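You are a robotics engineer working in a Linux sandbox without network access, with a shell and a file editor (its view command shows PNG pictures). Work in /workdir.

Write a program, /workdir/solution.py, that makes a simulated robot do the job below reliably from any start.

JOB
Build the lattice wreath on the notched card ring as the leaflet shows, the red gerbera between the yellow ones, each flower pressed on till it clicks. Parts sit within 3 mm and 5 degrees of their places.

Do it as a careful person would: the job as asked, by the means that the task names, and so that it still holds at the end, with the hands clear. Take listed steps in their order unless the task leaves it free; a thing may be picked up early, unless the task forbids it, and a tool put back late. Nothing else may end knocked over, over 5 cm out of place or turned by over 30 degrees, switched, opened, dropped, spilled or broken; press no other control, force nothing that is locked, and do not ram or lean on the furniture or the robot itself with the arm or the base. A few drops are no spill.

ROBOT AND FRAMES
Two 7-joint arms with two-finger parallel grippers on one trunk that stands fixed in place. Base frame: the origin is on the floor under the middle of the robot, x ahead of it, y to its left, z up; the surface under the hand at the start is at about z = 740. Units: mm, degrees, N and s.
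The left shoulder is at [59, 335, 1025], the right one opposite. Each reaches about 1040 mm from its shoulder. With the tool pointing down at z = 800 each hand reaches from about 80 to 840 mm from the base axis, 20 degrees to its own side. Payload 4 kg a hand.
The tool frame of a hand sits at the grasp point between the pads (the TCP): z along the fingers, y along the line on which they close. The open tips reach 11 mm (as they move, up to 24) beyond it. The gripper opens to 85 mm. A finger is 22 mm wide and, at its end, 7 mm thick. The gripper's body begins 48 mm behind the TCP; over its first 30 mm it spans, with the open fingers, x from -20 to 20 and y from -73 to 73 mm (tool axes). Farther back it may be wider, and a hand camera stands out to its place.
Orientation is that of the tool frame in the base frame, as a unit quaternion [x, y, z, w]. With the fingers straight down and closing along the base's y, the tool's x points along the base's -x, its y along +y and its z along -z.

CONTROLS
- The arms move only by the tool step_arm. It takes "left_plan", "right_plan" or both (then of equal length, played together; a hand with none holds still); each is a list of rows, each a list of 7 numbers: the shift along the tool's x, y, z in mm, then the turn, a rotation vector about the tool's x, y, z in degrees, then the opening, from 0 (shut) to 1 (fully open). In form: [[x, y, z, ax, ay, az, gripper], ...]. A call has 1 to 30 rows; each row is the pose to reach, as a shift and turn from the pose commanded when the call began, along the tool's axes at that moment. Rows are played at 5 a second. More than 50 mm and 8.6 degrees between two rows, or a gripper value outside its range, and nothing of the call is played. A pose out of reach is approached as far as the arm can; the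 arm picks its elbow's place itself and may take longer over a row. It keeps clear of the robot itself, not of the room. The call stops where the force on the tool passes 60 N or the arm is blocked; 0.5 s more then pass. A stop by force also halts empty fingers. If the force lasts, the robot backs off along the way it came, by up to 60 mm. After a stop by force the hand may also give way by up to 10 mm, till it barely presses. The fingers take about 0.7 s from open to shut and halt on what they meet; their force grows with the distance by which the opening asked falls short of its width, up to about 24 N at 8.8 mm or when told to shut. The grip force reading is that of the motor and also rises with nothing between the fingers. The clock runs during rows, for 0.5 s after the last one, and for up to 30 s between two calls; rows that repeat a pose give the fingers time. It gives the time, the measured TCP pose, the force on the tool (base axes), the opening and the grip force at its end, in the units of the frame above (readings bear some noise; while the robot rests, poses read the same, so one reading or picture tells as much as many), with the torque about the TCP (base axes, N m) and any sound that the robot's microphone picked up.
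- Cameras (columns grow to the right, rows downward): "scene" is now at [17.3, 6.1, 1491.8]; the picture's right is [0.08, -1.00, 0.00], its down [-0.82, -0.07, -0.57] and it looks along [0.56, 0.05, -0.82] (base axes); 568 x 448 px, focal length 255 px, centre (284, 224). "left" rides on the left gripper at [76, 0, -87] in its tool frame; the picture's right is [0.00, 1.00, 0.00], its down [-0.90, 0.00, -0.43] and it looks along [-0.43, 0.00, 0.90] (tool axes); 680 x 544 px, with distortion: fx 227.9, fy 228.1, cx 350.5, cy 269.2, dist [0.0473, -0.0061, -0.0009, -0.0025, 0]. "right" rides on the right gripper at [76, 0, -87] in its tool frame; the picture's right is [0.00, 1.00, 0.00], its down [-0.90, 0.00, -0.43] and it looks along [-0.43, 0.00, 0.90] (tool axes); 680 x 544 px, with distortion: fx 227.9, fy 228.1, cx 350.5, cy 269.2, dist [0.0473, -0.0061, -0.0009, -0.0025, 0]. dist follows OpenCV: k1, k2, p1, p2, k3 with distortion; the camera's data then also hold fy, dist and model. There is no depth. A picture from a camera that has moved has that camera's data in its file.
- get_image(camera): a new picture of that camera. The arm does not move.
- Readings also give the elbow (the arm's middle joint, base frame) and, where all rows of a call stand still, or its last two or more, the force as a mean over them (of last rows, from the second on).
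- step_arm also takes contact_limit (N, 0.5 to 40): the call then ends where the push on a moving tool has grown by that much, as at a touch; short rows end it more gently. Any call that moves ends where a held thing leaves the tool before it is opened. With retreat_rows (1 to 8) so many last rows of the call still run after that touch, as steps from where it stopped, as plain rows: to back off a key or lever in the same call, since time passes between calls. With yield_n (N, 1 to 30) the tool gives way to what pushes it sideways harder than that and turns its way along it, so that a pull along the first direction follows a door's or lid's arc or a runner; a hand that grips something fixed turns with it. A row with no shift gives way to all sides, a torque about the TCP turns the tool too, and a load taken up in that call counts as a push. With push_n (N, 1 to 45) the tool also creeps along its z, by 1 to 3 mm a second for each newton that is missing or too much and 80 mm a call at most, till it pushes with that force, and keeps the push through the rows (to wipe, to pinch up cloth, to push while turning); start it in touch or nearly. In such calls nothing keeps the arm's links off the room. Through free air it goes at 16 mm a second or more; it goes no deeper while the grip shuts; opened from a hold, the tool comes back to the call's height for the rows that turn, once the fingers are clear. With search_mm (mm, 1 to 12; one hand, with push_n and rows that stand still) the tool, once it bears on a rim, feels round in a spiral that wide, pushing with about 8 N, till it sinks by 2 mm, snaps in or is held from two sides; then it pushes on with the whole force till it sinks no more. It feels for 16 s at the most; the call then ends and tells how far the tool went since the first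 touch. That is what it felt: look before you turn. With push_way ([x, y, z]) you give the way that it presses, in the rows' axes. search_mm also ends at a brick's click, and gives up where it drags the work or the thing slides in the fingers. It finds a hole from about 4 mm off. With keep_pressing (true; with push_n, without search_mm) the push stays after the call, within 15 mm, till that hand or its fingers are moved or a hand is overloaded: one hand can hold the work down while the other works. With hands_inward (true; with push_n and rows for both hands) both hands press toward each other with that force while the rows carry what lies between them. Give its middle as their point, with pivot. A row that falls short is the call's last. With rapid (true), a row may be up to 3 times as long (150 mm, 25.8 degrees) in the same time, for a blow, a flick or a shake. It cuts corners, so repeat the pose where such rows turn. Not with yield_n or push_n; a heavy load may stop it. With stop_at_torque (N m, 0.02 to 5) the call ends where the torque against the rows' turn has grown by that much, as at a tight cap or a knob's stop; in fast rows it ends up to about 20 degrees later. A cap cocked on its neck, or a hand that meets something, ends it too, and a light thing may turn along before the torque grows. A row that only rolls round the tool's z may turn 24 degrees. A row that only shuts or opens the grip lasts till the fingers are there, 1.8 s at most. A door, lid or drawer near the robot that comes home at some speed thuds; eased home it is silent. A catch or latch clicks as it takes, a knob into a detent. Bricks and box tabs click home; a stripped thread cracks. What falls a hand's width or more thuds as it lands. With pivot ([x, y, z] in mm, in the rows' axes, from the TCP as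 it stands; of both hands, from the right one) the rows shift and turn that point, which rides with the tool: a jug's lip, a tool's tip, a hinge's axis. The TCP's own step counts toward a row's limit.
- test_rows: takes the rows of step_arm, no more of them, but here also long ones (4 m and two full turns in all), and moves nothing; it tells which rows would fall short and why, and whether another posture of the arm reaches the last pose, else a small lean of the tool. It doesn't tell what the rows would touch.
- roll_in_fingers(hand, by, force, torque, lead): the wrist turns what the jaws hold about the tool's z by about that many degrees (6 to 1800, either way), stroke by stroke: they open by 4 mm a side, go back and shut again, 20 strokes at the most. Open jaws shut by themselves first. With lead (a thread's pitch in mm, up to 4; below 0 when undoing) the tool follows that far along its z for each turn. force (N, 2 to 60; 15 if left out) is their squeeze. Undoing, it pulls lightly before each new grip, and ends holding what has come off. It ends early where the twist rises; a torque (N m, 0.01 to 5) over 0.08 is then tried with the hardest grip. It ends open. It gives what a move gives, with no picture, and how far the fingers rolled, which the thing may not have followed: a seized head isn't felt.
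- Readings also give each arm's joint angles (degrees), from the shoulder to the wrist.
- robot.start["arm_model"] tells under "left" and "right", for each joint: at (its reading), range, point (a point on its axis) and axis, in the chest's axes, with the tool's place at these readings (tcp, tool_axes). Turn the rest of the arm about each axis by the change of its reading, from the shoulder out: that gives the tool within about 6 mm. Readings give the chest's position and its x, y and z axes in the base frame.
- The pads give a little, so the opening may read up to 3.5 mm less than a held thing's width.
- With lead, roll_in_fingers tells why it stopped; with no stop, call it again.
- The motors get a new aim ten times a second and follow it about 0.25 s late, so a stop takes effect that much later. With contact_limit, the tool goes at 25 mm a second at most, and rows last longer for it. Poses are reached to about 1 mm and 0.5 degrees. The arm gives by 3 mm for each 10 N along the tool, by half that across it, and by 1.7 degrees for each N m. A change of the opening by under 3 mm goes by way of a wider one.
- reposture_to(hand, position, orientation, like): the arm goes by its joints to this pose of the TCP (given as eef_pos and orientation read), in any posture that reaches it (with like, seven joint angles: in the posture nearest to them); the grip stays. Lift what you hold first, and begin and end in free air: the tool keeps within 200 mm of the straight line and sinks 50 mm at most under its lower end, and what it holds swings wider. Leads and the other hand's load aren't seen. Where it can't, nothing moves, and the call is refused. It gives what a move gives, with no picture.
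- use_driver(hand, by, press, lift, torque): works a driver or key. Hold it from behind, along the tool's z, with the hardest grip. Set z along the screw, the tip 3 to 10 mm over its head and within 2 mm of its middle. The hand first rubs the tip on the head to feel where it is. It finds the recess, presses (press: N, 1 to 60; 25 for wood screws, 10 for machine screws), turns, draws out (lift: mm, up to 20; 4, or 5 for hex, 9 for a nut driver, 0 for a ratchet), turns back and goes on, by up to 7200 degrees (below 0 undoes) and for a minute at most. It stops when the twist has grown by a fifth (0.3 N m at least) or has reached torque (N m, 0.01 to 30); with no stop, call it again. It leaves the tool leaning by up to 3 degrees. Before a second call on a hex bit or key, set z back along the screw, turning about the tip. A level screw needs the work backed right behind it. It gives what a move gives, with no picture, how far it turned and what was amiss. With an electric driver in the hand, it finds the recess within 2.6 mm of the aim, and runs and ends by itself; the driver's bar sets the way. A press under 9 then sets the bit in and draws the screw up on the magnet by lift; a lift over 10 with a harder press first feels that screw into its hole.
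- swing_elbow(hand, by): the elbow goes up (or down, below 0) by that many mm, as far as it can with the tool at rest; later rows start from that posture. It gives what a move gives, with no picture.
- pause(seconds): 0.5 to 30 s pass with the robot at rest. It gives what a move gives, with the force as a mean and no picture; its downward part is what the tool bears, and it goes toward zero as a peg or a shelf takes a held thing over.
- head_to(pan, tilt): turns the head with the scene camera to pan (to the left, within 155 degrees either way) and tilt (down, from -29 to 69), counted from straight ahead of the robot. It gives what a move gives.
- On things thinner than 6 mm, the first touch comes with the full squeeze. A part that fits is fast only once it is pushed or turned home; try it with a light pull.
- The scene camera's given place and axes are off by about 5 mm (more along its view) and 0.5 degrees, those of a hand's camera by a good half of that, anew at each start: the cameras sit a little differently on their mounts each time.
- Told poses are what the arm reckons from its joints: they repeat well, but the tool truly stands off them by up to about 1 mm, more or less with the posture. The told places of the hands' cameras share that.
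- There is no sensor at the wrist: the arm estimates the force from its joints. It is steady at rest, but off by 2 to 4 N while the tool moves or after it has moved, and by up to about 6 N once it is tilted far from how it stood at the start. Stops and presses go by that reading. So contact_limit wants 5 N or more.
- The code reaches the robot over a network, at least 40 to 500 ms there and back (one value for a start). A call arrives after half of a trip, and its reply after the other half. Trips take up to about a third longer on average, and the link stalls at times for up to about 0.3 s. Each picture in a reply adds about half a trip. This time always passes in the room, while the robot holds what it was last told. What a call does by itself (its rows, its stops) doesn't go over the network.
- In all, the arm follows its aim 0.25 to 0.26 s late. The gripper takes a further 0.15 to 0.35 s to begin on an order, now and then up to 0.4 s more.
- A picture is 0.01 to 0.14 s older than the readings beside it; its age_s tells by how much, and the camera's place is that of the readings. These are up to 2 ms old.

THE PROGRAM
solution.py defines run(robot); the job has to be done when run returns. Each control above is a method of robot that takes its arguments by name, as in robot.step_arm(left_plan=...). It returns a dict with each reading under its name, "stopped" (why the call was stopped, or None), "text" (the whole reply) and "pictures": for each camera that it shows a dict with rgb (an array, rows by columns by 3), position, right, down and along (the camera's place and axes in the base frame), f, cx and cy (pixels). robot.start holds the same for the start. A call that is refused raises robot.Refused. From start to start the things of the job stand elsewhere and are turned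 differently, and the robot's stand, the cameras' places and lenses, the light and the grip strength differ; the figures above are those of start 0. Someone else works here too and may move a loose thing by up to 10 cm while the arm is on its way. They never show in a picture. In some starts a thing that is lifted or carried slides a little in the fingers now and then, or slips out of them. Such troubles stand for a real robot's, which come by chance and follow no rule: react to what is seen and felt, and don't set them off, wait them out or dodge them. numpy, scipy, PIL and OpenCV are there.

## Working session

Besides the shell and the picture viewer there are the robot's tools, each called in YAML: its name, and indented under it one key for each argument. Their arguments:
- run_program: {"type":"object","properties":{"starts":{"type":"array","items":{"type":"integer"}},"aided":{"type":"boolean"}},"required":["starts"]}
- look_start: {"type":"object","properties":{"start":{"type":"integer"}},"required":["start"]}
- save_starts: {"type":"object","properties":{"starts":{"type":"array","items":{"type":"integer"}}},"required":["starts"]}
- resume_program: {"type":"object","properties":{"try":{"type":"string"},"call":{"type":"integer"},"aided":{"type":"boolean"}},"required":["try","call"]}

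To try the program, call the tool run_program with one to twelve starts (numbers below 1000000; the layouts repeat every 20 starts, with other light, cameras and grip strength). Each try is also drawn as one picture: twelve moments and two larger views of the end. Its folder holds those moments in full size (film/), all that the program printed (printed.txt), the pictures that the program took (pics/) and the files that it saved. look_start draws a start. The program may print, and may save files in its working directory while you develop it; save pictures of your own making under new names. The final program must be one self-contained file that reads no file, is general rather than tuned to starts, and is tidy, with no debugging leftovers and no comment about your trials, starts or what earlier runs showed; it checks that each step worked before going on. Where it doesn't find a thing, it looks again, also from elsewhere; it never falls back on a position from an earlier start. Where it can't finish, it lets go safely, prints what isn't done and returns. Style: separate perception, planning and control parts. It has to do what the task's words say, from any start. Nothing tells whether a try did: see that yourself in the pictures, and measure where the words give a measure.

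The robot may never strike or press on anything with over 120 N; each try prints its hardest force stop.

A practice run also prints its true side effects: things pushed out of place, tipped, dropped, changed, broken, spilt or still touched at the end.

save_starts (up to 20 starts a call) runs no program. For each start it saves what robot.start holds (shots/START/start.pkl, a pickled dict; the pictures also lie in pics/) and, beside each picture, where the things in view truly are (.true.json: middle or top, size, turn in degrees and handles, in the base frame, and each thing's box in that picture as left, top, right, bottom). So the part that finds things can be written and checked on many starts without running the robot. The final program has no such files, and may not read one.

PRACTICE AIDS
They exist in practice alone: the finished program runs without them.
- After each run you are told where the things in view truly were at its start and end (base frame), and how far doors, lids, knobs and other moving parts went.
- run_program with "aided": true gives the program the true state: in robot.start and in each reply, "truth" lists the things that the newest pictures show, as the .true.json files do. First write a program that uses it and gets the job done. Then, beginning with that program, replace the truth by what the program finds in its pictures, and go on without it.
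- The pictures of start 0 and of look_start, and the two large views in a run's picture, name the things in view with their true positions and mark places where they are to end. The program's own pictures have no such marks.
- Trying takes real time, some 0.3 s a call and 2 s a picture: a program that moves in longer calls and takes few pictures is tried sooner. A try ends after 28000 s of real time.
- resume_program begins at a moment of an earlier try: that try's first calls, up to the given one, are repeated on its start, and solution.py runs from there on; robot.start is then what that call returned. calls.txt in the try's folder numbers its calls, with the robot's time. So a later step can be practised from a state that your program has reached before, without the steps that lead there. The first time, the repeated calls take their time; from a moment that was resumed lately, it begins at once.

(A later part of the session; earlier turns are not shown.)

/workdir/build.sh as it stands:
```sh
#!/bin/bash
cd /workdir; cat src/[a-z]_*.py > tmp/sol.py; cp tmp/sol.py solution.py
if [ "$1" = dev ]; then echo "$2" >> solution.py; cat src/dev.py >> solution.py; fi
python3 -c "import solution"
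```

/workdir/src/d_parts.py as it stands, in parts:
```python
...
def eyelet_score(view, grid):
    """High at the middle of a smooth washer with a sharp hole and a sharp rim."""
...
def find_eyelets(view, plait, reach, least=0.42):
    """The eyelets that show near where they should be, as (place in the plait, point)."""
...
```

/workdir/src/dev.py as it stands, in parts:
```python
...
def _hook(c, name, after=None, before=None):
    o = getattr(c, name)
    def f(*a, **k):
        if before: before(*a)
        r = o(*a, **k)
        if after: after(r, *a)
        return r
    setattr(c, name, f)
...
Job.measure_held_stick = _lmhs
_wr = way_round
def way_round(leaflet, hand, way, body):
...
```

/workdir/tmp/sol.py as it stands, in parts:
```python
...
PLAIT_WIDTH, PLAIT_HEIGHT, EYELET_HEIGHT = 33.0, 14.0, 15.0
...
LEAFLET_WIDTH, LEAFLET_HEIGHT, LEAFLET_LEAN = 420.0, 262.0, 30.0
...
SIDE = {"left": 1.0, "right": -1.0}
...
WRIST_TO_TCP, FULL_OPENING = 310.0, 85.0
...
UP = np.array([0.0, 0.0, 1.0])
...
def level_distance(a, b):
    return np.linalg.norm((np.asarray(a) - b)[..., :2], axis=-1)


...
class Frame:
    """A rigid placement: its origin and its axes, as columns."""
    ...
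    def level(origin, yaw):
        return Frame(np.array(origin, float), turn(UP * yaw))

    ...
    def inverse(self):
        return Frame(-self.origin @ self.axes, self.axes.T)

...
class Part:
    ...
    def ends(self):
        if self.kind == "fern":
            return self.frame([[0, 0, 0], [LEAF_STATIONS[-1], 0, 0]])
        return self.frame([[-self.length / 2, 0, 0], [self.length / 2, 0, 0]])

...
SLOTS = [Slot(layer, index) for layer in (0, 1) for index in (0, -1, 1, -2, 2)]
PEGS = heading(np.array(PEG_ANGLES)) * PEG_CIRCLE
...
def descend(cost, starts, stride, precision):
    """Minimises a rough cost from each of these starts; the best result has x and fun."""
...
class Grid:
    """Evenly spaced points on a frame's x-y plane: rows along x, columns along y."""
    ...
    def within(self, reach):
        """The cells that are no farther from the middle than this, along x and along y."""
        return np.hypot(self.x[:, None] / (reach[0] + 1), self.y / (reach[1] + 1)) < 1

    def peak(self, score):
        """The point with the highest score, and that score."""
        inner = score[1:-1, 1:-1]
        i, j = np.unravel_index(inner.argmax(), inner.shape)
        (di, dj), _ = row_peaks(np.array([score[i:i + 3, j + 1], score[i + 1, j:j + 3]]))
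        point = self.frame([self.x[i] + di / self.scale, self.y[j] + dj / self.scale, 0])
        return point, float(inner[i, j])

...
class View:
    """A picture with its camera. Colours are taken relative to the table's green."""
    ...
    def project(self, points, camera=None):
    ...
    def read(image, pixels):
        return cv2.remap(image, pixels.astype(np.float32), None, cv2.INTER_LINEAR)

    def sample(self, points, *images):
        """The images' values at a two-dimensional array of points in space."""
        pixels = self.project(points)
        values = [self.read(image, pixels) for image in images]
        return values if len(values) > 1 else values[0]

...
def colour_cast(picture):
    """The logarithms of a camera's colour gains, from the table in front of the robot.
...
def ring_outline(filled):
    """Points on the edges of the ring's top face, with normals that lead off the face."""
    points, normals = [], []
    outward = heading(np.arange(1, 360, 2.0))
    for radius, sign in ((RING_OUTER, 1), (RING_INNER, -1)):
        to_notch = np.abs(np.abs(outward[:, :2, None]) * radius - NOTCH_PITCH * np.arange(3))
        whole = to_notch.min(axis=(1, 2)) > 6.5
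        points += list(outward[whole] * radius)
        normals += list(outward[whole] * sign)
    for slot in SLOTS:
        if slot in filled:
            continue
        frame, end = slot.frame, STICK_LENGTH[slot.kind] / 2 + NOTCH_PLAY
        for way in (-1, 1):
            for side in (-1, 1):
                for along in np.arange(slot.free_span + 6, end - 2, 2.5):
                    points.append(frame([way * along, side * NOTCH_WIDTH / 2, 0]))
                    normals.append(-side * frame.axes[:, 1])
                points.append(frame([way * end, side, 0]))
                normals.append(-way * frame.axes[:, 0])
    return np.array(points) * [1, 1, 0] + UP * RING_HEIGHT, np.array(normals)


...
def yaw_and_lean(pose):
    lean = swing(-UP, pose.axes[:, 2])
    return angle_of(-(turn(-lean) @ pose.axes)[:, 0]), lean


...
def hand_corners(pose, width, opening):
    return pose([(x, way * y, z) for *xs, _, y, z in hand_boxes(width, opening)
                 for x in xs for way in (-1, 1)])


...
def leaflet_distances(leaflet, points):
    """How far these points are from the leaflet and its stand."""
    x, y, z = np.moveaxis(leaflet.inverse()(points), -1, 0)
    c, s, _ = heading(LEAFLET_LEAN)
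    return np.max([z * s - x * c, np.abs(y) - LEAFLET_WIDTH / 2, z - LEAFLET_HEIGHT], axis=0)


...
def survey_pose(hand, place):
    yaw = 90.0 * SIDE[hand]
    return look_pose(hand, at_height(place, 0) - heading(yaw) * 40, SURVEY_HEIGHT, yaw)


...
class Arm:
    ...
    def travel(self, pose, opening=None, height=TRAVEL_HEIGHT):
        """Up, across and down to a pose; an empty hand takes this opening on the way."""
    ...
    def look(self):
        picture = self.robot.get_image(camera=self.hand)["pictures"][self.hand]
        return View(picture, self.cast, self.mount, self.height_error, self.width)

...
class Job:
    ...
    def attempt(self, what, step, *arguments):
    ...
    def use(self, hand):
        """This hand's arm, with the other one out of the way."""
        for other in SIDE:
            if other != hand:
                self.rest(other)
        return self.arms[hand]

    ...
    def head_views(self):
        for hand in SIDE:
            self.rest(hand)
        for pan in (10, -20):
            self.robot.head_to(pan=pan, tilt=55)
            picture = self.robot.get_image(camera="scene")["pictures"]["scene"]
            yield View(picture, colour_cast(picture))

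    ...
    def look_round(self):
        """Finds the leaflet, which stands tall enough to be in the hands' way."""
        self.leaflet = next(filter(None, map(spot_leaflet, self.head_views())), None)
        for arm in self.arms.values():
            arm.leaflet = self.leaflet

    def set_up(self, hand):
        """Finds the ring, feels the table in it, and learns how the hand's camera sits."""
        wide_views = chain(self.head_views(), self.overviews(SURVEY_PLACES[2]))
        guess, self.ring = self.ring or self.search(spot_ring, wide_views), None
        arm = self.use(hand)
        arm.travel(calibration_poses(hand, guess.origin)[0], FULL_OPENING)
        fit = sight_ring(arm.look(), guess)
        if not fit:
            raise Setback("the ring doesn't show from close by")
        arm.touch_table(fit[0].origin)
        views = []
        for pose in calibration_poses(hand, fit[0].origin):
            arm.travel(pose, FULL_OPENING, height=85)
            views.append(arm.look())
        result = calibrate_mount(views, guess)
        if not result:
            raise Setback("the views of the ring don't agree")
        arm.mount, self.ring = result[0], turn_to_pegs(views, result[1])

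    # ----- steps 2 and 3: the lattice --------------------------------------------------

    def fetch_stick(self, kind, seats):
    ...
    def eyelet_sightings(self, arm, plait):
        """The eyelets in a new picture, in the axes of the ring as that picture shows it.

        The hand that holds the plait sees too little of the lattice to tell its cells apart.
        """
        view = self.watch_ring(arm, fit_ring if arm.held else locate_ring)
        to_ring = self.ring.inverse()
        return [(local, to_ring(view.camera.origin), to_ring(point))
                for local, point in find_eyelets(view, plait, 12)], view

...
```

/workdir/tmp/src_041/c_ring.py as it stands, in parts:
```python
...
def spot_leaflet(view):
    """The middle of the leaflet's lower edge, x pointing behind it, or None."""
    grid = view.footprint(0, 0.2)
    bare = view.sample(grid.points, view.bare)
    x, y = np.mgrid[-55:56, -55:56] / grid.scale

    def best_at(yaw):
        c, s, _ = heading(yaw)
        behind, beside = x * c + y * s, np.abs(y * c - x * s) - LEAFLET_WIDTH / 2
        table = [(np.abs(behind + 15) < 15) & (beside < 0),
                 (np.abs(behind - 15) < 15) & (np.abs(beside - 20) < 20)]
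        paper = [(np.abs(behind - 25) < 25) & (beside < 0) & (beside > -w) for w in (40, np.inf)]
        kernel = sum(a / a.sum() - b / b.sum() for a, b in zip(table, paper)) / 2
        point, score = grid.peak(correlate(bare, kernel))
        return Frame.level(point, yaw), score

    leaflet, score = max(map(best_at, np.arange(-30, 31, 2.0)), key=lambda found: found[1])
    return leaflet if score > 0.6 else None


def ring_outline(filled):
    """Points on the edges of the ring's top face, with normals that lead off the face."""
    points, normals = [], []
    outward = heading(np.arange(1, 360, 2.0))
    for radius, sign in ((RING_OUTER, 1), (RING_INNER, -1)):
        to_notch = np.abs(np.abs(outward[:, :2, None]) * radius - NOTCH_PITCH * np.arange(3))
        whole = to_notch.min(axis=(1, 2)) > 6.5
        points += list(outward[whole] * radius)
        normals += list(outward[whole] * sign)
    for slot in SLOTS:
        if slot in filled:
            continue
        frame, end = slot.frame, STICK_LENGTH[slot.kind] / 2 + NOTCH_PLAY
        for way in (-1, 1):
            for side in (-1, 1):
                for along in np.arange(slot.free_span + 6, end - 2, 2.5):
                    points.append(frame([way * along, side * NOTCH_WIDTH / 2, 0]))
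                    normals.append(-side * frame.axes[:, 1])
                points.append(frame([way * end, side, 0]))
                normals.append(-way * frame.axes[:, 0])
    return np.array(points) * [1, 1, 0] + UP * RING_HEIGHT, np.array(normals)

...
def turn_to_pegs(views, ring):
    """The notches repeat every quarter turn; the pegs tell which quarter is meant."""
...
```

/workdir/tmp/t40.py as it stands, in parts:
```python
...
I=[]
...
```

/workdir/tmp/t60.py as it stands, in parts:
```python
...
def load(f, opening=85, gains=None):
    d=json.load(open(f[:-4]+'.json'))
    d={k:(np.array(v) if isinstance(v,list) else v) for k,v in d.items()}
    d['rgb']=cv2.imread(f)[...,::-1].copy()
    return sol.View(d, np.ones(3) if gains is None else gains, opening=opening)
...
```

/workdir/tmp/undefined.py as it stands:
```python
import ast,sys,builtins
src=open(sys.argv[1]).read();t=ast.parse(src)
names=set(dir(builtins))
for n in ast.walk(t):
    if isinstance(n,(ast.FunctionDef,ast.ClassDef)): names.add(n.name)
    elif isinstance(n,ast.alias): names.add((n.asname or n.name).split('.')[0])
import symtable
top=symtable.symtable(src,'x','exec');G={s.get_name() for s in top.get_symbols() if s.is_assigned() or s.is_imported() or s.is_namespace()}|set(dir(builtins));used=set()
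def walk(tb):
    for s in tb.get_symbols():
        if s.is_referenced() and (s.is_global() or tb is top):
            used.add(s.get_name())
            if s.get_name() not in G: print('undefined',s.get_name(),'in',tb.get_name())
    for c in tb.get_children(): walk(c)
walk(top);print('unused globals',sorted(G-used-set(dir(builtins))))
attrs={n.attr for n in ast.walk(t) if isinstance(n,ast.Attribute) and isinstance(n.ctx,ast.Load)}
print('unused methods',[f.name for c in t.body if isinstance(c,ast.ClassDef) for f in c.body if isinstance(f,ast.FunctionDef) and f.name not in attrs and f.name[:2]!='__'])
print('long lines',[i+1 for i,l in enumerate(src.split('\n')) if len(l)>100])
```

```bash
cd /workdir; python3 - <<'E'
import sys; sys.path.insert(0,'/workdir'); from ed import *
sub('c','''    return leaflet if score > 0.6 else None

''','''    return leaflet if score > 0.6 else None


def fit_leaflet(views, guess):
    """Moves the guess till the leaflet's lower edge and sides lie where the bare table ends."""
    def outline(gap):
        corners = np.array([[0, way * (LEAFLET_WIDTH / 2 + gap), 0] for way in (-1, 1)])
        side = np.outer(np.arange(4, 44, 3), [np.tan(np.radians(LEAFLET_LEAN)), 0, 1])
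        return np.vstack([np.linspace(*corners * 0.9, 40) - [gap, 0, 0], *corners[:, None] + side])

    def posed(x):
        return guess @ Frame.level([x[0], x[1], 0], x[2] / 4)

    def cost(x):
        table = sum(view.sample(posed(x)(points), image) for view, image in zip(views, images))
        return 0.5 * np.linalg.norm(x) - np.sign(gaps) @ table.sum(axis=1)

    gaps = np.arange(-17.0, 18, 2)
    points = [outline(gap) for gap in gaps]
    images = [view.bare - view.clear / 2 for view in views]
    start = min(product(range(-24, 25, 12), repeat=3), key=cost)
    return posed(descend(cost, [start], 5, 0.5).x)

''')
sub('g','''        self.leaflet = next(filter(None, map(spot_leaflet, self.head_views())), None)
        for arm in self.arms.values():
            arm.leaflet = self.leaflet
''','''        self.note_leaflet(next(filter(None, map(spot_leaflet, self.head_views())), None))

    def note_leaflet(self, leaflet):
        self.leaflet = leaflet
        for arm in self.arms.values():
            arm.leaflet = leaflet
''')
sub('g','''        arm.mount, self.ring = result[0], turn_to_pegs(views, result[1])
''','''        arm.mount, self.ring = result[0], turn_to_pegs(views, result[1])
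        if self.leaflet:
            self.note_leaflet(fit_leaflet(views, self.leaflet))
''')
E
./build.sh dev; sed -n '/^def calibrate_mount/,/^def /p' src/c_ring.py | grep -n "camera\|return"; cd tmp; cat > t103.py <<'E'
import glob,pickle,time; from pc import *; from sol import *
from multiprocessing import Pool
cv2.setNumThreads(1)
def one(r):
    d=r[0].split('/pics')[0]
    try: L=pickle.load(open(d+'/log.pkl','rb'))
    except Exception: return
    F=[f for f in sorted(glob.glob(d+'/pics/*.png')) if 'scene' not in f and '/000' not in f]; leaf=Frame.level(*r[2]); out=[leaf]
    for h in SIDE:
        last=[e for e in L if e['hand']==h][-1]; c=colour_cast(pic(f'{d}/pics/000_{h}.png'))
        V=[View(pic(f),c,last['mount'],last['he'],e['w']) for f,e in zip(F,L) if e['hand']==h and e['where'][-1]=='set_up'][-5:]
        leaf=fit_leaflet(V,leaf); out.append(leaf)
    return d,r[1],[l([[0,210,0],[0,-210,0]])[:,:2] for l in out]
if __name__=='__main__':
    with Pool(2) as P: R=[r for r in P.map(one,pickle.load(open('leafdb2.pkl','rb'))) if r]
    E=[];N=[]
    for k in range(20):
        C=np.array([r[2] for r in R if r[1]==k]); N+=[r[0] for r in R if r[1]==k]
        if len(C): E+=list(np.abs(C-np.median(C[:,1:],(0,1))).max(2))
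        if k==11: print(C[:,2].round().tolist())
    E=np.array(E); print(len(E))
    for i in range(3): print(np.percentile(E[:,i],[50,90,97,100],axis=0).round(1).tolist(),N[E[:,i].max(1).argmax()])
E
time OMP_NUM_THREADS=1 python3 t103.py
```

```text
2:    """How a hand's camera sits, from views of the empty ring: (mount, ring) or None."""
5:        return None
7:        view.camera = view.mounted(rough[0])
8:    return solve_mount(views, [fit_ring(view, rough[1], slack=3) for view in views])multiprocessing.pool.RemoteTraceback: 
"""
Traceback (most recent call last):
  File "/workdir/tmp/t103.py", line 10, in one
    last=[e for e in L if e['hand']==h][-1]; c=colour_cast(pic(f'{d}/pics/000_{h}.png'))
         ~~~~~~~~~~~~~~~~~~~~~~~~~~~~~~^^^^
IndexError: list index out of range
"""

The above exception was the direct cause of the following exception:

Traceback (most recent call last):
  File "/workdir/tmp/t103.py", line 15, in <module>
    with Pool(2) as P: R=[r for r in P.map(one,pickle.load(open('leafdb2.pkl','rb'))) if r]
                                     ~~~~~^^^^^^^^^^^^^^^^^^^^^^^^^^^^^^^^^^^^^^^^^^^
IndexError: list index out of range

real	0m28.577s
user	0m46.138s
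sys	0m2.424s
```

```bash
cd /workdir/tmp; sed -i 's/^    except Exception: return$/    except Exception: return\n    if len({e["hand"] for e in L})<2: return/' t103.py; time OMP_NUM_THREADS=1 python3 t103.py 2>&1 | tail -8
```

```text
[[[699.0, 159.0], [680.0, -260.0]], [[691.0, 165.0], [667.0, -255.0]], [[669.0, 147.0], [665.0, -273.0]], [[656.0, 166.0], [668.0, -254.0]], [[675.0, 159.0], [668.0, -261.0]]]
57
[[14.9, 9.0], [42.5, 23.2], [54.4, 31.0], [59.1, 35.2]] ../runs/043_start2059
[[13.3, 3.4], [50.2, 10.6], [55.6, 19.1], [63.4, 25.3]] ../runs/029_start127
[[14.3, 7.2], [34.8, 18.7], [49.5, 21.1], [55.6, 22.3]] ../runs/044_start117
real	0m29.076s
user	0m49.326s
sys	0m2.552s
```

```bash
cd /workdir/tmp; python3 - <<'E'
import glob,pickle; from pc import *; from sol import *
d='../runs/044_start131'; L=pickle.load(open(d+'/log.pkl','rb')); F=[f for f in sorted(glob.glob(d+'/pics/*.png')) if 'scene' not in f and '/000' not in f]; R=[]
for h in SIDE:
    c=colour_cast(pic(f'{d}/pics/000_{h}.png')); V=[View(pic(f),c,e['mount'],e['he'],e['w']) for f,e in zip(F,L) if e['hand']==h and e['where'][-1]=='set_up'][-5:]
    R+=[np.hstack([v.rgb[...,::-1] for v in V]),np.hstack([np.dstack([(v.bare-v.clear/2+.5)*255]*3) for v in V])]
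cv2.imwrite('o.png',cv2.resize(np.vstack(R).clip(0,255).astype(np.uint8),None,fx=.36,fy=.36,interpolation=cv2.INTER_AREA))
E
```

```text
(no output)
```

View /workdir/tmp/o.png

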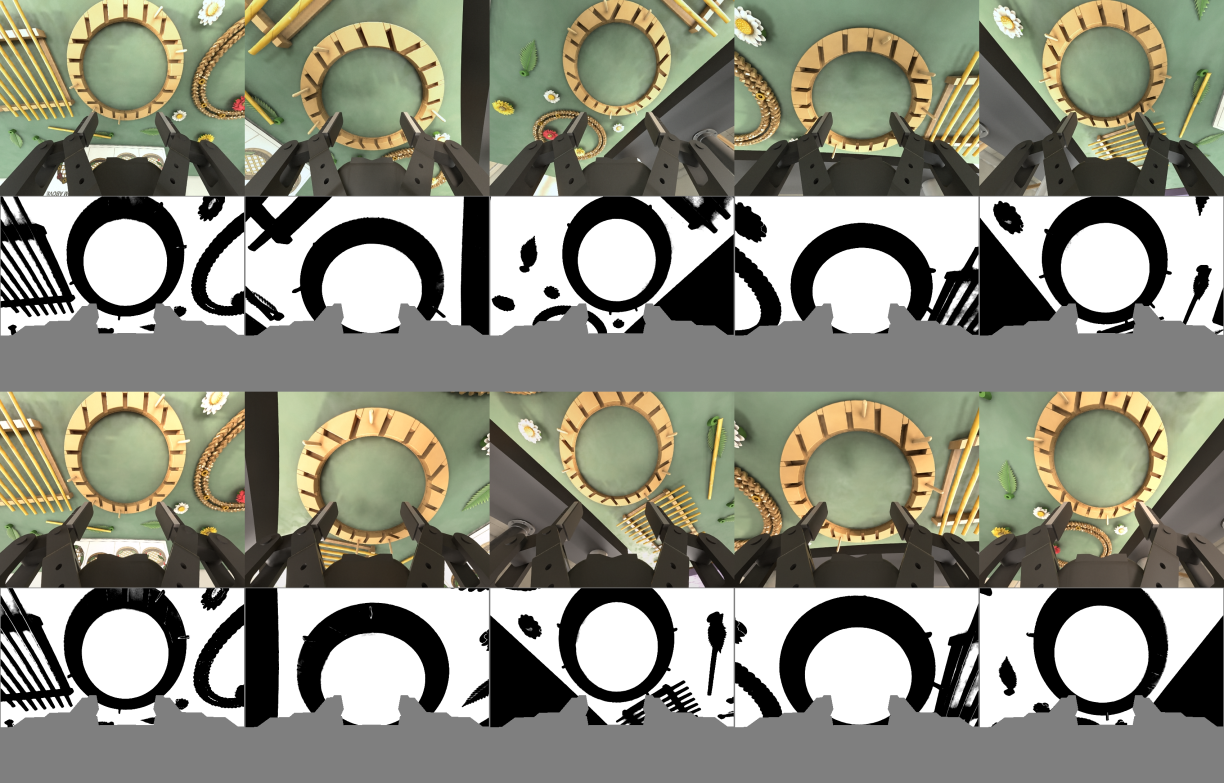

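```bash
cd /workdir; python3 - <<'E'
import sys; sys.path.insert(0,'/workdir'); from ed import *
sub('g','''        if self.leaflet:
            self.note_leaflet(fit_leaflet(views, self.leaflet))
''','''
    def measure_leaflet(self):
        """Each hand looks at the corner on its side, round which it may have to carry parts."""
        views = []
        for hand in reversed(SIDE):
            arm, place = self.use(hand), self.leaflet([-90, SIDE[hand] * LEAFLET_WIDTH / 2, 0])
            arm.travel(survey_pose(hand, place), FULL_OPENING)
            views.append(arm.look())
        self.note_leaflet(fit_leaflet(views, self.leaflet))
''')
sub('g','''        for slot in SLOTS:
            self.attempt(f"a {slot.kind} stick"''','''        if self.leaflet:
            self.attempt("the look at the leaflet", self.measure_leaflet)
        for slot in SLOTS:
            self.attempt(f"a {slot.kind} stick"''')
s=open('src/dev.py').read()
s=s.replace("_wr = way_round","_hook(Job, 'note_leaflet', lambda r, j, l: print('  LEAFLET', l and l([[0, 210, 0], [0, -210, 0]])[:, :2].ravel().round()))\n_wr = way_round")
open('src/dev.py','w').write(s)
E
./build.sh dev; cd tmp; python3 - <<'E'
s=open('t103.py').read()
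a=s.index("    for h in SIDE:"); b=s.index("    return d,r[1]")
s=s[:a]+'''    V=[]
    for h in SIDE:
        want=leaf([-90,SIDE[h]*170,0]); C=[(level_distance(e['told'],want),f,e) for f,e in zip(F,L) if e['told'][2]>1000]
        dist,f,e=min(C,key=lambda c:c[0]); v=View(pic(f),colour_cast(pic(f'{d}/pics/000_{e["hand"]}.png')),e['mount'],e['he'],e['w'])
        if v.sample(leaf([[[-10,SIDE[h]*230,0],[-10,SIDE[h]*170,0],[10,SIDE[h]*210,17]]]),v.clear).min()<.5: return
        V.append(v)
    out+=[fit_leaflet(V,leaf),fit_leaflet(V,leaf@Frame.level([15,-15,0],3))]
'''+s[b:]
s=s.replace("if k==11: print(C[:,2].round().tolist())","if len(C)>2: print(k,C[:,1].round().astype(int).reshape(-1,4).tolist())")
open('t103.py','w').write(s)
E
time OMP_NUM_THREADS=1 python3 t103.py 2>&1 | tail -14
```

```text
1 [[763, 250, 710, -167], [765, 249, 711, -167], [762, 248, 709, -168], [762, 248, 710, -169], [762, 248, 712, -169]]
2 [[820, 347, 791, -72], [819, 350, 789, -69], [817, 350, 790, -69], [816, 347, 790, -72]]
6 [[662, 208, 659, -212], [660, 208, 659, -212], [664, 209, 660, -211]]
7 [[702, 118, 716, -302], [703, 114, 716, -306], [701, 117, 716, -303], [703, 117, 716, -303]]
8 [[756, 247, 759, -173], [756, 246, 759, -174], [757, 246, 758, -174]]
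11 [[701, 168, 676, -251], [699, 163, 678, -257], [701, 162, 677, -257], [700, 170, 678, -250], [701, 166, 680, -253]]
18 [[823, 256, 787, -163], [824, 258, 787, -160], [823, 256, 787, -163], [825, 257, 787, -162]]
19 [[748, 168, 765, -252], [750, 167, 766, -253], [748, 167, 764, -253]]
42
[[11.2, 5.8], [18.8, 10.7], [25.7, 12.0], [27.3, 16.3]] ../runs/044_start119
[[0.9, 0.9], [1.9, 2.3], [2.6, 3.2], [3.0, 4.7]] ../runs/044_start131
[[0.9, 0.5], [1.9, 2.0], [2.6, 2.7], [2.9, 3.2]] ../runs/029_start122
real	0m10.043s
user	0m15.946s
sys	0m0.970s
```

```bash
cd /workdir/tmp; cat > t104.py <<'E'
import glob,pickle; from pc import *; from sol import *
np.set_printoptions(suppress=True,precision=0)
R=pickle.load(open('leafdb2.pkl','rb')); T={}
for r in R[::-1]:
    d=r[0].split('/pics')[0]
    if r[1] in T or not glob.glob(d+'/log.pkl') or d[8:11] in('033','034'): continue
    L=pickle.load(open(d+'/log.pkl','rb')); F=[f for f in sorted(glob.glob(d+'/pics/*.png')) if 'scene' not in f and '/000' not in f]; leaf=Frame.level(*r[2])
    C=sorted([(level_distance(e['told'],leaf.origin),f,e) for f,e in zip(F,L) if e['told'][2]>1000 and e['where'][-1]!='set_up'],key=lambda c:c[0])[:6]
    T[r[1]]=fit_leaflet([View(pic(f),colour_cast(pic(f'{d}/pics/000_{e["hand"]}.png')),e['mount'],e['he'],e['w']) for _,f,e in C],leaf)
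pickle.dump({k:(l.origin,l.yaw) for k,l in T.items()},open('leaftrue.pkl','wb')); print(len(T))
for run in '028 029 030 033 034 035 043 044'.split():
  for d in sorted(glob.glob(f'../runs/{run}_start*')):
    try: L=pickle.load(open(d+'/log.pkl','rb')); leaf=T[int(d.split('start')[-1])%20]
    except Exception: continue
    if not L: continue
    D=np.array([leaflet_distances(leaf,hand_corners(Frame(*e['aim']),e['w'],e['w'])).reshape(5,4).min(1) for e in L])
    if D.min()<-3: i=D.min(1).argmin(); print(d[8:],D.min(0),L[i]['where'][-1],'yaw %.0f'%yaw_and_lean(Frame(*L[i]['aim']))[0],leaf.inverse()(L[i]['aim'][0]))
E
python3 t104.py
```

```text
20
030_start130 [-32. -28. -12.  -9.   7.] inspect yaw -12 [  65. -190.   97.]
030_start136 [ 7.  9. 21. 21. -6.] inspect yaw 164 [  15. -167.   97.]
033_start1047 [-66. -61. -41. -37. -59.] inspect yaw 178 [118. -28. 105.]
034_start1050 [-31. -27. -11.  -8.   8.] inspect yaw -12 [  65. -190.   98.]
043_start2058 [16. 20. 34. 36. -6.] fetch_for_peg yaw -177 [ -27. -239.   26.]
```

```bash
cd /workdir; sed -n '/^def find_eyelets/,/^def measure_plait/p' src/d_parts.py; grep -h "align n" runs/0{28,29,33,34,35,43,44}_*/printed.txt | awk '{print $4}' | sort | uniq -c; grep -l "Trouble with the plait" runs/0{27,28,29,32,33,34,35,36,39,40,41,42,43,44}_*/printed.txt; cd tmp; cat > t105.py <<'E'
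import glob,pickle; from pc import *; from sol import *
np.set_printoptions(suppress=True,precision=1)
d='../runs/044_start119'; L=pickle.load(open(d+'/log.pkl','rb')); F=[f for f in sorted(glob.glob(d+'/pics/*.png')) if 'scene' not in f and '/000' not in f]
K=[i for i,e in enumerate(L) if 'eyelet_sightings' in e['where']]; I=[]
e=L[K[1]]; plait=Frame(*e['aim'])@Frame(*e['held'][1]); print(plait.origin,plait.yaw,[(t['centre'],t['yaw'],t['tilt']) for t in e['truth'] if 'plait' in t['name']])
for i in K[:2]:
    e=L[i]; v=View(pic(F[i]),colour_cast(pic(f'{d}/pics/000_{e["hand"]}.png')),e['mount'],e['he'],e['w']); im=cv2.imread(F[i])
    for p in v.project(plait(PEGS+UP*EYELET_HEIGHT)): cv2.circle(im,tuple(map(int,p)),2,(255,0,0),-1)
    for l,p in find_eyelets(v,plait,12): cv2.circle(im,tuple(map(int,v.project(p[None])[0])),3,(0,0,255),-1); print(e['hand'],l,p-plait(l))
    I.append(im)
cv2.imwrite('o.png',np.hstack(I))
E
python3 t105.py
```

```text
def find_eyelets(view, plait, reach, least=0.42):
    """The eyelets that show near where they should be, as (place in the plait, point)."""
    found = []
    for local in PEGS + UP * EYELET_HEIGHT:
        grid = Grid(Frame(plait(local), plait.axes), reach + 11, reach + 11, 2)
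        point, score = grid.peak(eyelet_score(view, grid) * grid.within((reach, reach)))
        if score > least:
            found.append((local, point))
    return found


def spot_plait(view):
    """About where the plait is, or None."""
    grid = view.footprint(PLAIT_HEIGHT, 0.25)
    woven = view.sample(grid.points, view.woven)
    on_rim, around = (correlate(woven, band(inner, inner + 28, grid.scale))
                      for inner in (RING_INNER, RING_OUTER + 15))
    middle, score = grid.peak(on_rim - around)
    return Frame.level(at_height(middle, 0), 0) if score > 0.35 else None


def fit_woven_rim(views, guess):
    """The place and tilt of the plait's rim, which may lie on other things."""
    radii = PEG_CIRCLE + np.array([-13, -8, 8, 13, -25, -20, 20, 25.0])
    circles = heading(np.arange(0, 360, 2.0)) * radii[:, None, None] + UP * PLAIT_HEIGHT / 2

    def posed(x):
        return guess.moved(x[:3], [x[3] / 2, x[4] / 2, 0])

    def mismatch(x):
        samples = (view.sample(posed(x)(circles), view.woven, view.clear) for view in views)
        return sum(((woven[4:] - woven[:4]) * clear.min(axis=0)).mean() for woven, clear in samples)

    return posed(descend(mismatch, np.outer((0, 25, 50), np.eye(5)[2]), 15.0, 0.3).x)


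def turn_to_eyelets(views, rim):
    """The rim's frame, turned till the pattern of the eyelets matches."""
    grid = Grid(rim @ Frame.level(UP * EYELET_HEIGHT, 0), 155, 155, 1.5)
    score = sum(ndimage.maximum_filter(eyelet_score(view, grid), 13) for view in views) / len(views)
    yaws = np.arange(0, 360, 1.0)
    cells = (heading(yaws[:, None] + PEG_ANGLES) * PEG_CIRCLE - grid.x[0]) * grid.scale
    cells = cells.round().astype(int)
    support = np.maximum(score[cells[..., 0], cells[..., 1]] - 0.3, 0).sum(axis=1)
    support = ndimage.uniform_filter1d(support, 3, mode="wrap")
    return rim @ Frame.level([0, 0, 0], yaws[support.argmax()])


def measure_plait(views, guess):
      6 2
    163 3
     20 4
      7 5
runs/028_start112/printed.txt
runs/032_start84/printed.txt
runs/032_start87/printed.txt
runs/035_start1007/printed.txt
runs/036_start2016/printed.txt
runs/040_start2035/printed.txt
runs/040_start2037/printed.txt
runs/041_start2048/printed.txt
runs/041_start2049/printed.txt
runs/042_start2056/printed.txt
runs/042_start2059/printed.txt
runs/042_start2061/printed.txt
runs/044_start119/printed.txt
[443.4 -48.9 809.1] -0.016061238097316917 [([449.0, -52.0, 814.0], -84.0, 1)]
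right [  19.2 -128.6   15. ] [12.3  1.1  0. ]
right [-116.3   58.    15. ] [5.  3.7 0. ]
left [128.6 -19.2  15. ] [ 5.4 11.2  0. ]
```

View /workdir/tmp/o.png

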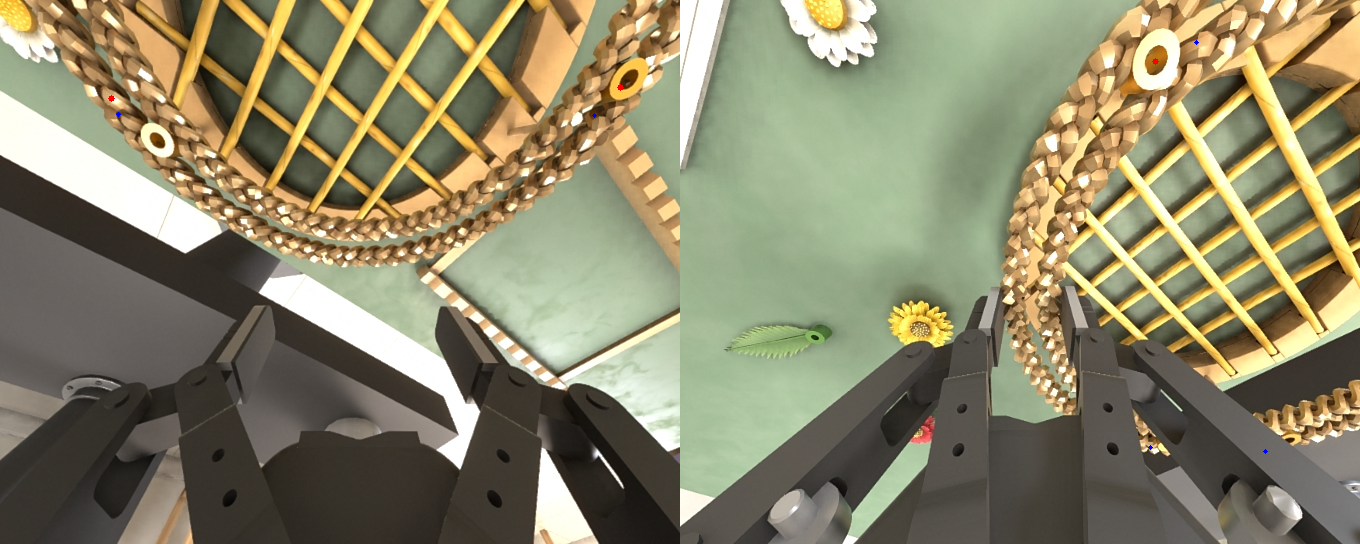

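```bash
cd /workdir; grep -h "Trouble with the plait" runs/0{27,28,29,32,33,34,35,36,39,40,41,42,43,44}_*/printed.txt | sort | uniq -c; cd tmp; cat > t106.py <<'E'
import glob,pickle; from pc import *; from sol import *
from multiprocessing import Pool
cv2.setNumThreads(1)
def one(d):
    try: L=pickle.load(open(d+'/log.pkl','rb'))
    except Exception: return []
    F=[f for f in sorted(glob.glob(d+'/pics/*.png')) if 'scene' not in f and '/000' not in f]; out=[]
    K=[i for i,e in enumerate(L) if 'eyelet_sightings' in e['where'] and e['held']]
    for k in K:
        e=L[k]; plait=Frame(*e['aim'])@Frame(*e['held'][1])
        for i in (k-1,k):
            e=L[i]; v=View(pic(F[i]),colour_cast(pic(f'{d}/pics/000_{e["hand"]}.png')),e['mount'],e['he'],e['w']); r=[]
            for reach in (12,22):
                x={}
                for j,local in enumerate(PEGS+UP*EYELET_HEIGHT):
                    g=Grid(Frame(plait(local),plait.axes),reach+11,reach+11,2); p,s=g.peak(eyelet_score(v,g)*g.within((reach,reach)))
                    if s>.42: x[j]=(round(float(np.linalg.norm(p-plait(local)))),round(float(s),2))
                r.append(x)
            out.append((d[8:],e['n'],i==k,*r))
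    return out
if __name__=='__main__':
    with Pool(2) as P: R=sum(P.map(one,[d for r in '028 029 033 034 035 040 043 044'.split() for d in sorted(glob.glob(f'../runs/{r}_start*'))]),[])
    D=[r for r in R if {k:v[0] for k,v in r[3].items()}!={k:v[0] for k,v in r[4].items()}]; print(len(R),len(D)); print(*D[:30],sep='\n')
    print(np.percentile([v[1] for r in R for v in r[3].values()],[0,1,3,10,50]))
E
OMP_NUM_THREADS=1 python3 t106.py
```

```text
      1 Trouble with the plait: it doesn't go onto the pegs
      9 Trouble with the plait: it slipped out of the fingers
      2 Trouble with the plait: its eyelets don't show over the ring
      1 Trouble with the plait: out of reach
      2 Trouble with the plait: something is in the way of the fingers
      1 Trouble with the plait: the fingers closed to 0 mm, not 33
      4 Trouble with the plait: the ring isn't where it was
442 14
('028_start112', 221, False, {0: (13, 0.8)}, {0: (13, 0.8), 1: (15, 0.63), 2: (15, 0.84)})
('028_start112', 242, True, {}, {3: (16, 0.42)})
('028_start112', 245, True, {}, {3: (16, 0.43)})
('028_start114', 243, True, {0: (1, 0.7)}, {0: (1, 0.7), 1: (16, 0.43)})
('040_start2035', 307, False, {0: (5, 0.74), 1: (11, 0.71), 2: (5, 0.44)}, {0: (5, 0.74), 1: (11, 0.71), 2: (16, 0.74)})
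('040_start2035', 310, False, {0: (2, 0.84), 1: (8, 0.7), 2: (11, 0.47)}, {0: (2, 0.84), 1: (8, 0.7), 2: (15, 0.78)})
('040_start2035', 313, False, {0: (2, 0.84), 1: (9, 0.74), 2: (11, 0.46)}, {0: (2, 0.84), 1: (9, 0.74), 2: (17, 0.78)})
('040_start2035', 316, False, {0: (2, 0.83), 1: (10, 0.73), 2: (12, 0.47)}, {0: (2, 0.83), 1: (10, 0.73), 2: (18, 0.78)})
('044_start119', 224, False, {2: (12, 0.43), 4: (6, 0.5)}, {2: (16, 0.74), 4: (17, 0.83)})
('044_start119', 227, False, {2: (4, 0.74), 4: (3, 0.5)}, {2: (4, 0.74), 4: (20, 0.87)})
('044_start119', 230, False, {2: (5, 0.75), 4: (1, 0.47)}, {2: (5, 0.75), 4: (22, 0.87)})
('044_start119', 233, False, {2: (5, 0.76), 4: (1, 0.48)}, {2: (5, 0.76), 4: (22, 0.86)})
('044_start119', 236, False, {2: (4, 0.74), 4: (1, 0.48)}, {2: (4, 0.74), 4: (22, 0.85)})
('044_start119', 239, False, {2: (4, 0.74), 4: (1, 0.48)}, {2: (4, 0.74), 4: (22, 0.87)})
[0.43 0.48 0.62 0.66 0.8 ]
```

```bash
cd /workdir; python3 - <<'E'
import sys; sys.path.insert(0,'/workdir'); from ed import *
sub('g',"find_eyelets(view, plait, 12)], view","find_eyelets(view, plait, 22, least=0.52)], view")
E
./build.sh dev; python3 tmp/undefined.py tmp/sol.py; awk 'length>100' tmp/sol.py | head; grep -c . tmp/sol.py; grep -B3 -A3 "Trouble with the plait: the ring isn't" runs/0{27,28,29,32,33,34,35,36,39,40,41,42,43,44}_*/printed.txt | cut -c1-150 | head -20
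```

```text
unused globals ['Slot', 'run']
unused methods []
long lines []
2299
runs/040_start2035/printed.txt-  #325 plait [523.19 101.83 782.77] yaw 6.0 tilt 16.7 true-est [-0.8  -0.75 -0.47] yaw -82.0 tilt 17 off seat 90.5
runs/040_start2035/printed.txt-  #325 grasp cost 164 hold 0 tips [625.99 176.13 754.19] lean [-15.94   5.08   0.  ] yaw 126 
runs/040_start2035/printed.txt-  #329 picked plait in hand [  2.01 130.2   26.02] w 34.7 off aim [-0.33  0.05  0.24] yaw 6.0 tilt 16.6 tw 141 q7 65.6 
runs/040_start2035/printed.txt:Trouble with the plait: the ring isn't where it was
runs/040_start2035/printed.txt-  #331 PUT DOWN plait at [628.02 182.49 776.39] lean [-15.94   5.08   0.  ]
runs/040_start2035/printed.txt-  #332 lower plait in hand [  2.01 130.2   26.02] w 34.7 off aim [-0.    0.38 -0.25] yaw 6.0 tilt 16.6 tw 141 q7 65.7 t
runs/040_start2035/printed.txt-  #333 release plait in hand [  2.01 130.2   26.02] w 34.7 off aim [ 0.08  0.41 -0.1 ] yaw 6.0 tilt 16.6 tw 141 q7 66.8
runs/040_start2035/printed.txt-  #344 plait [523.18 103.57 782.7 ] yaw 5.3 tilt 16.6 true-est [-0.79 -0.48 -0.41] yaw -83.0 tilt 17 off seat 89.6
runs/040_start2035/printed.txt-  #344 grasp cost 161 hold 0 tips [626.93 176.72 754.62] lean [-15.8    5.05   0.  ] yaw 125 
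runs/040_start2035/printed.txt-  #348 picked plait in hand [  2.26 129.92  24.9 ] w 34.7 off aim [ 0.01 -0.26  0.46] yaw 5.2 tilt 16.5 tw 140 q7 67.0 
runs/040_start2035/printed.txt:Trouble with the plait: the ring isn't where it was
runs/040_start2035/printed.txt-  #350 PUT DOWN plait at [628.95 183.02 776.83] lean [-15.8    5.05   0.  ]
runs/040_start2035/printed.txt-  #351 lower plait in hand [  2.26 129.92  24.9 ] w 34.7 off aim [ 0.21  0.63 -0.06] yaw 5.3 tilt 16.5 tw 140 q7 66.3 t
runs/040_start2035/printed.txt-  #352 release plait in hand [  2.26 129.92  24.9 ] w 34.7 off aim [-0.05  0.18 -0.55] yaw 5.3 tilt 16.6 tw 140 q7 67.5
runs/040_start2035/printed.txt-  #363 plait [523.51 104.68 782.48] yaw 5.0 tilt 16.4 true-est [-0.12 -0.56 -0.2 ] yaw -83.0 tilt 17 off seat 89.7
runs/040_start2035/printed.txt-  #363 grasp cost 161 hold 0 tips [627.73 177.29 754.75] lean [-15.63   5.05   0.  ] yaw 125 
runs/040_start2035/printed.txt-  #367 picked plait in hand [  1.47 130.47  25.06] w 34.7 off aim [0.27 0.12 0.23] yaw 5.0 tilt 16.4 tw 140 q7 67.0 tru
runs/040_start2035/printed.txt:Trouble with the plait: the ring isn't where it was
runs/040_start2035/printed.txt-  #369 PUT DOWN plait at [629.75 183.53 776.98] lean [-15.63   5.05   0.  ]
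runs/040_start2035/printed.txt-  #370 lower plait in hand [  1.47 130.47  25.06] w 34.7 off aim [-0.05 -0.04  0.25] yaw 5.0 tilt 16.4 tw 140 q7 67.1 t
```

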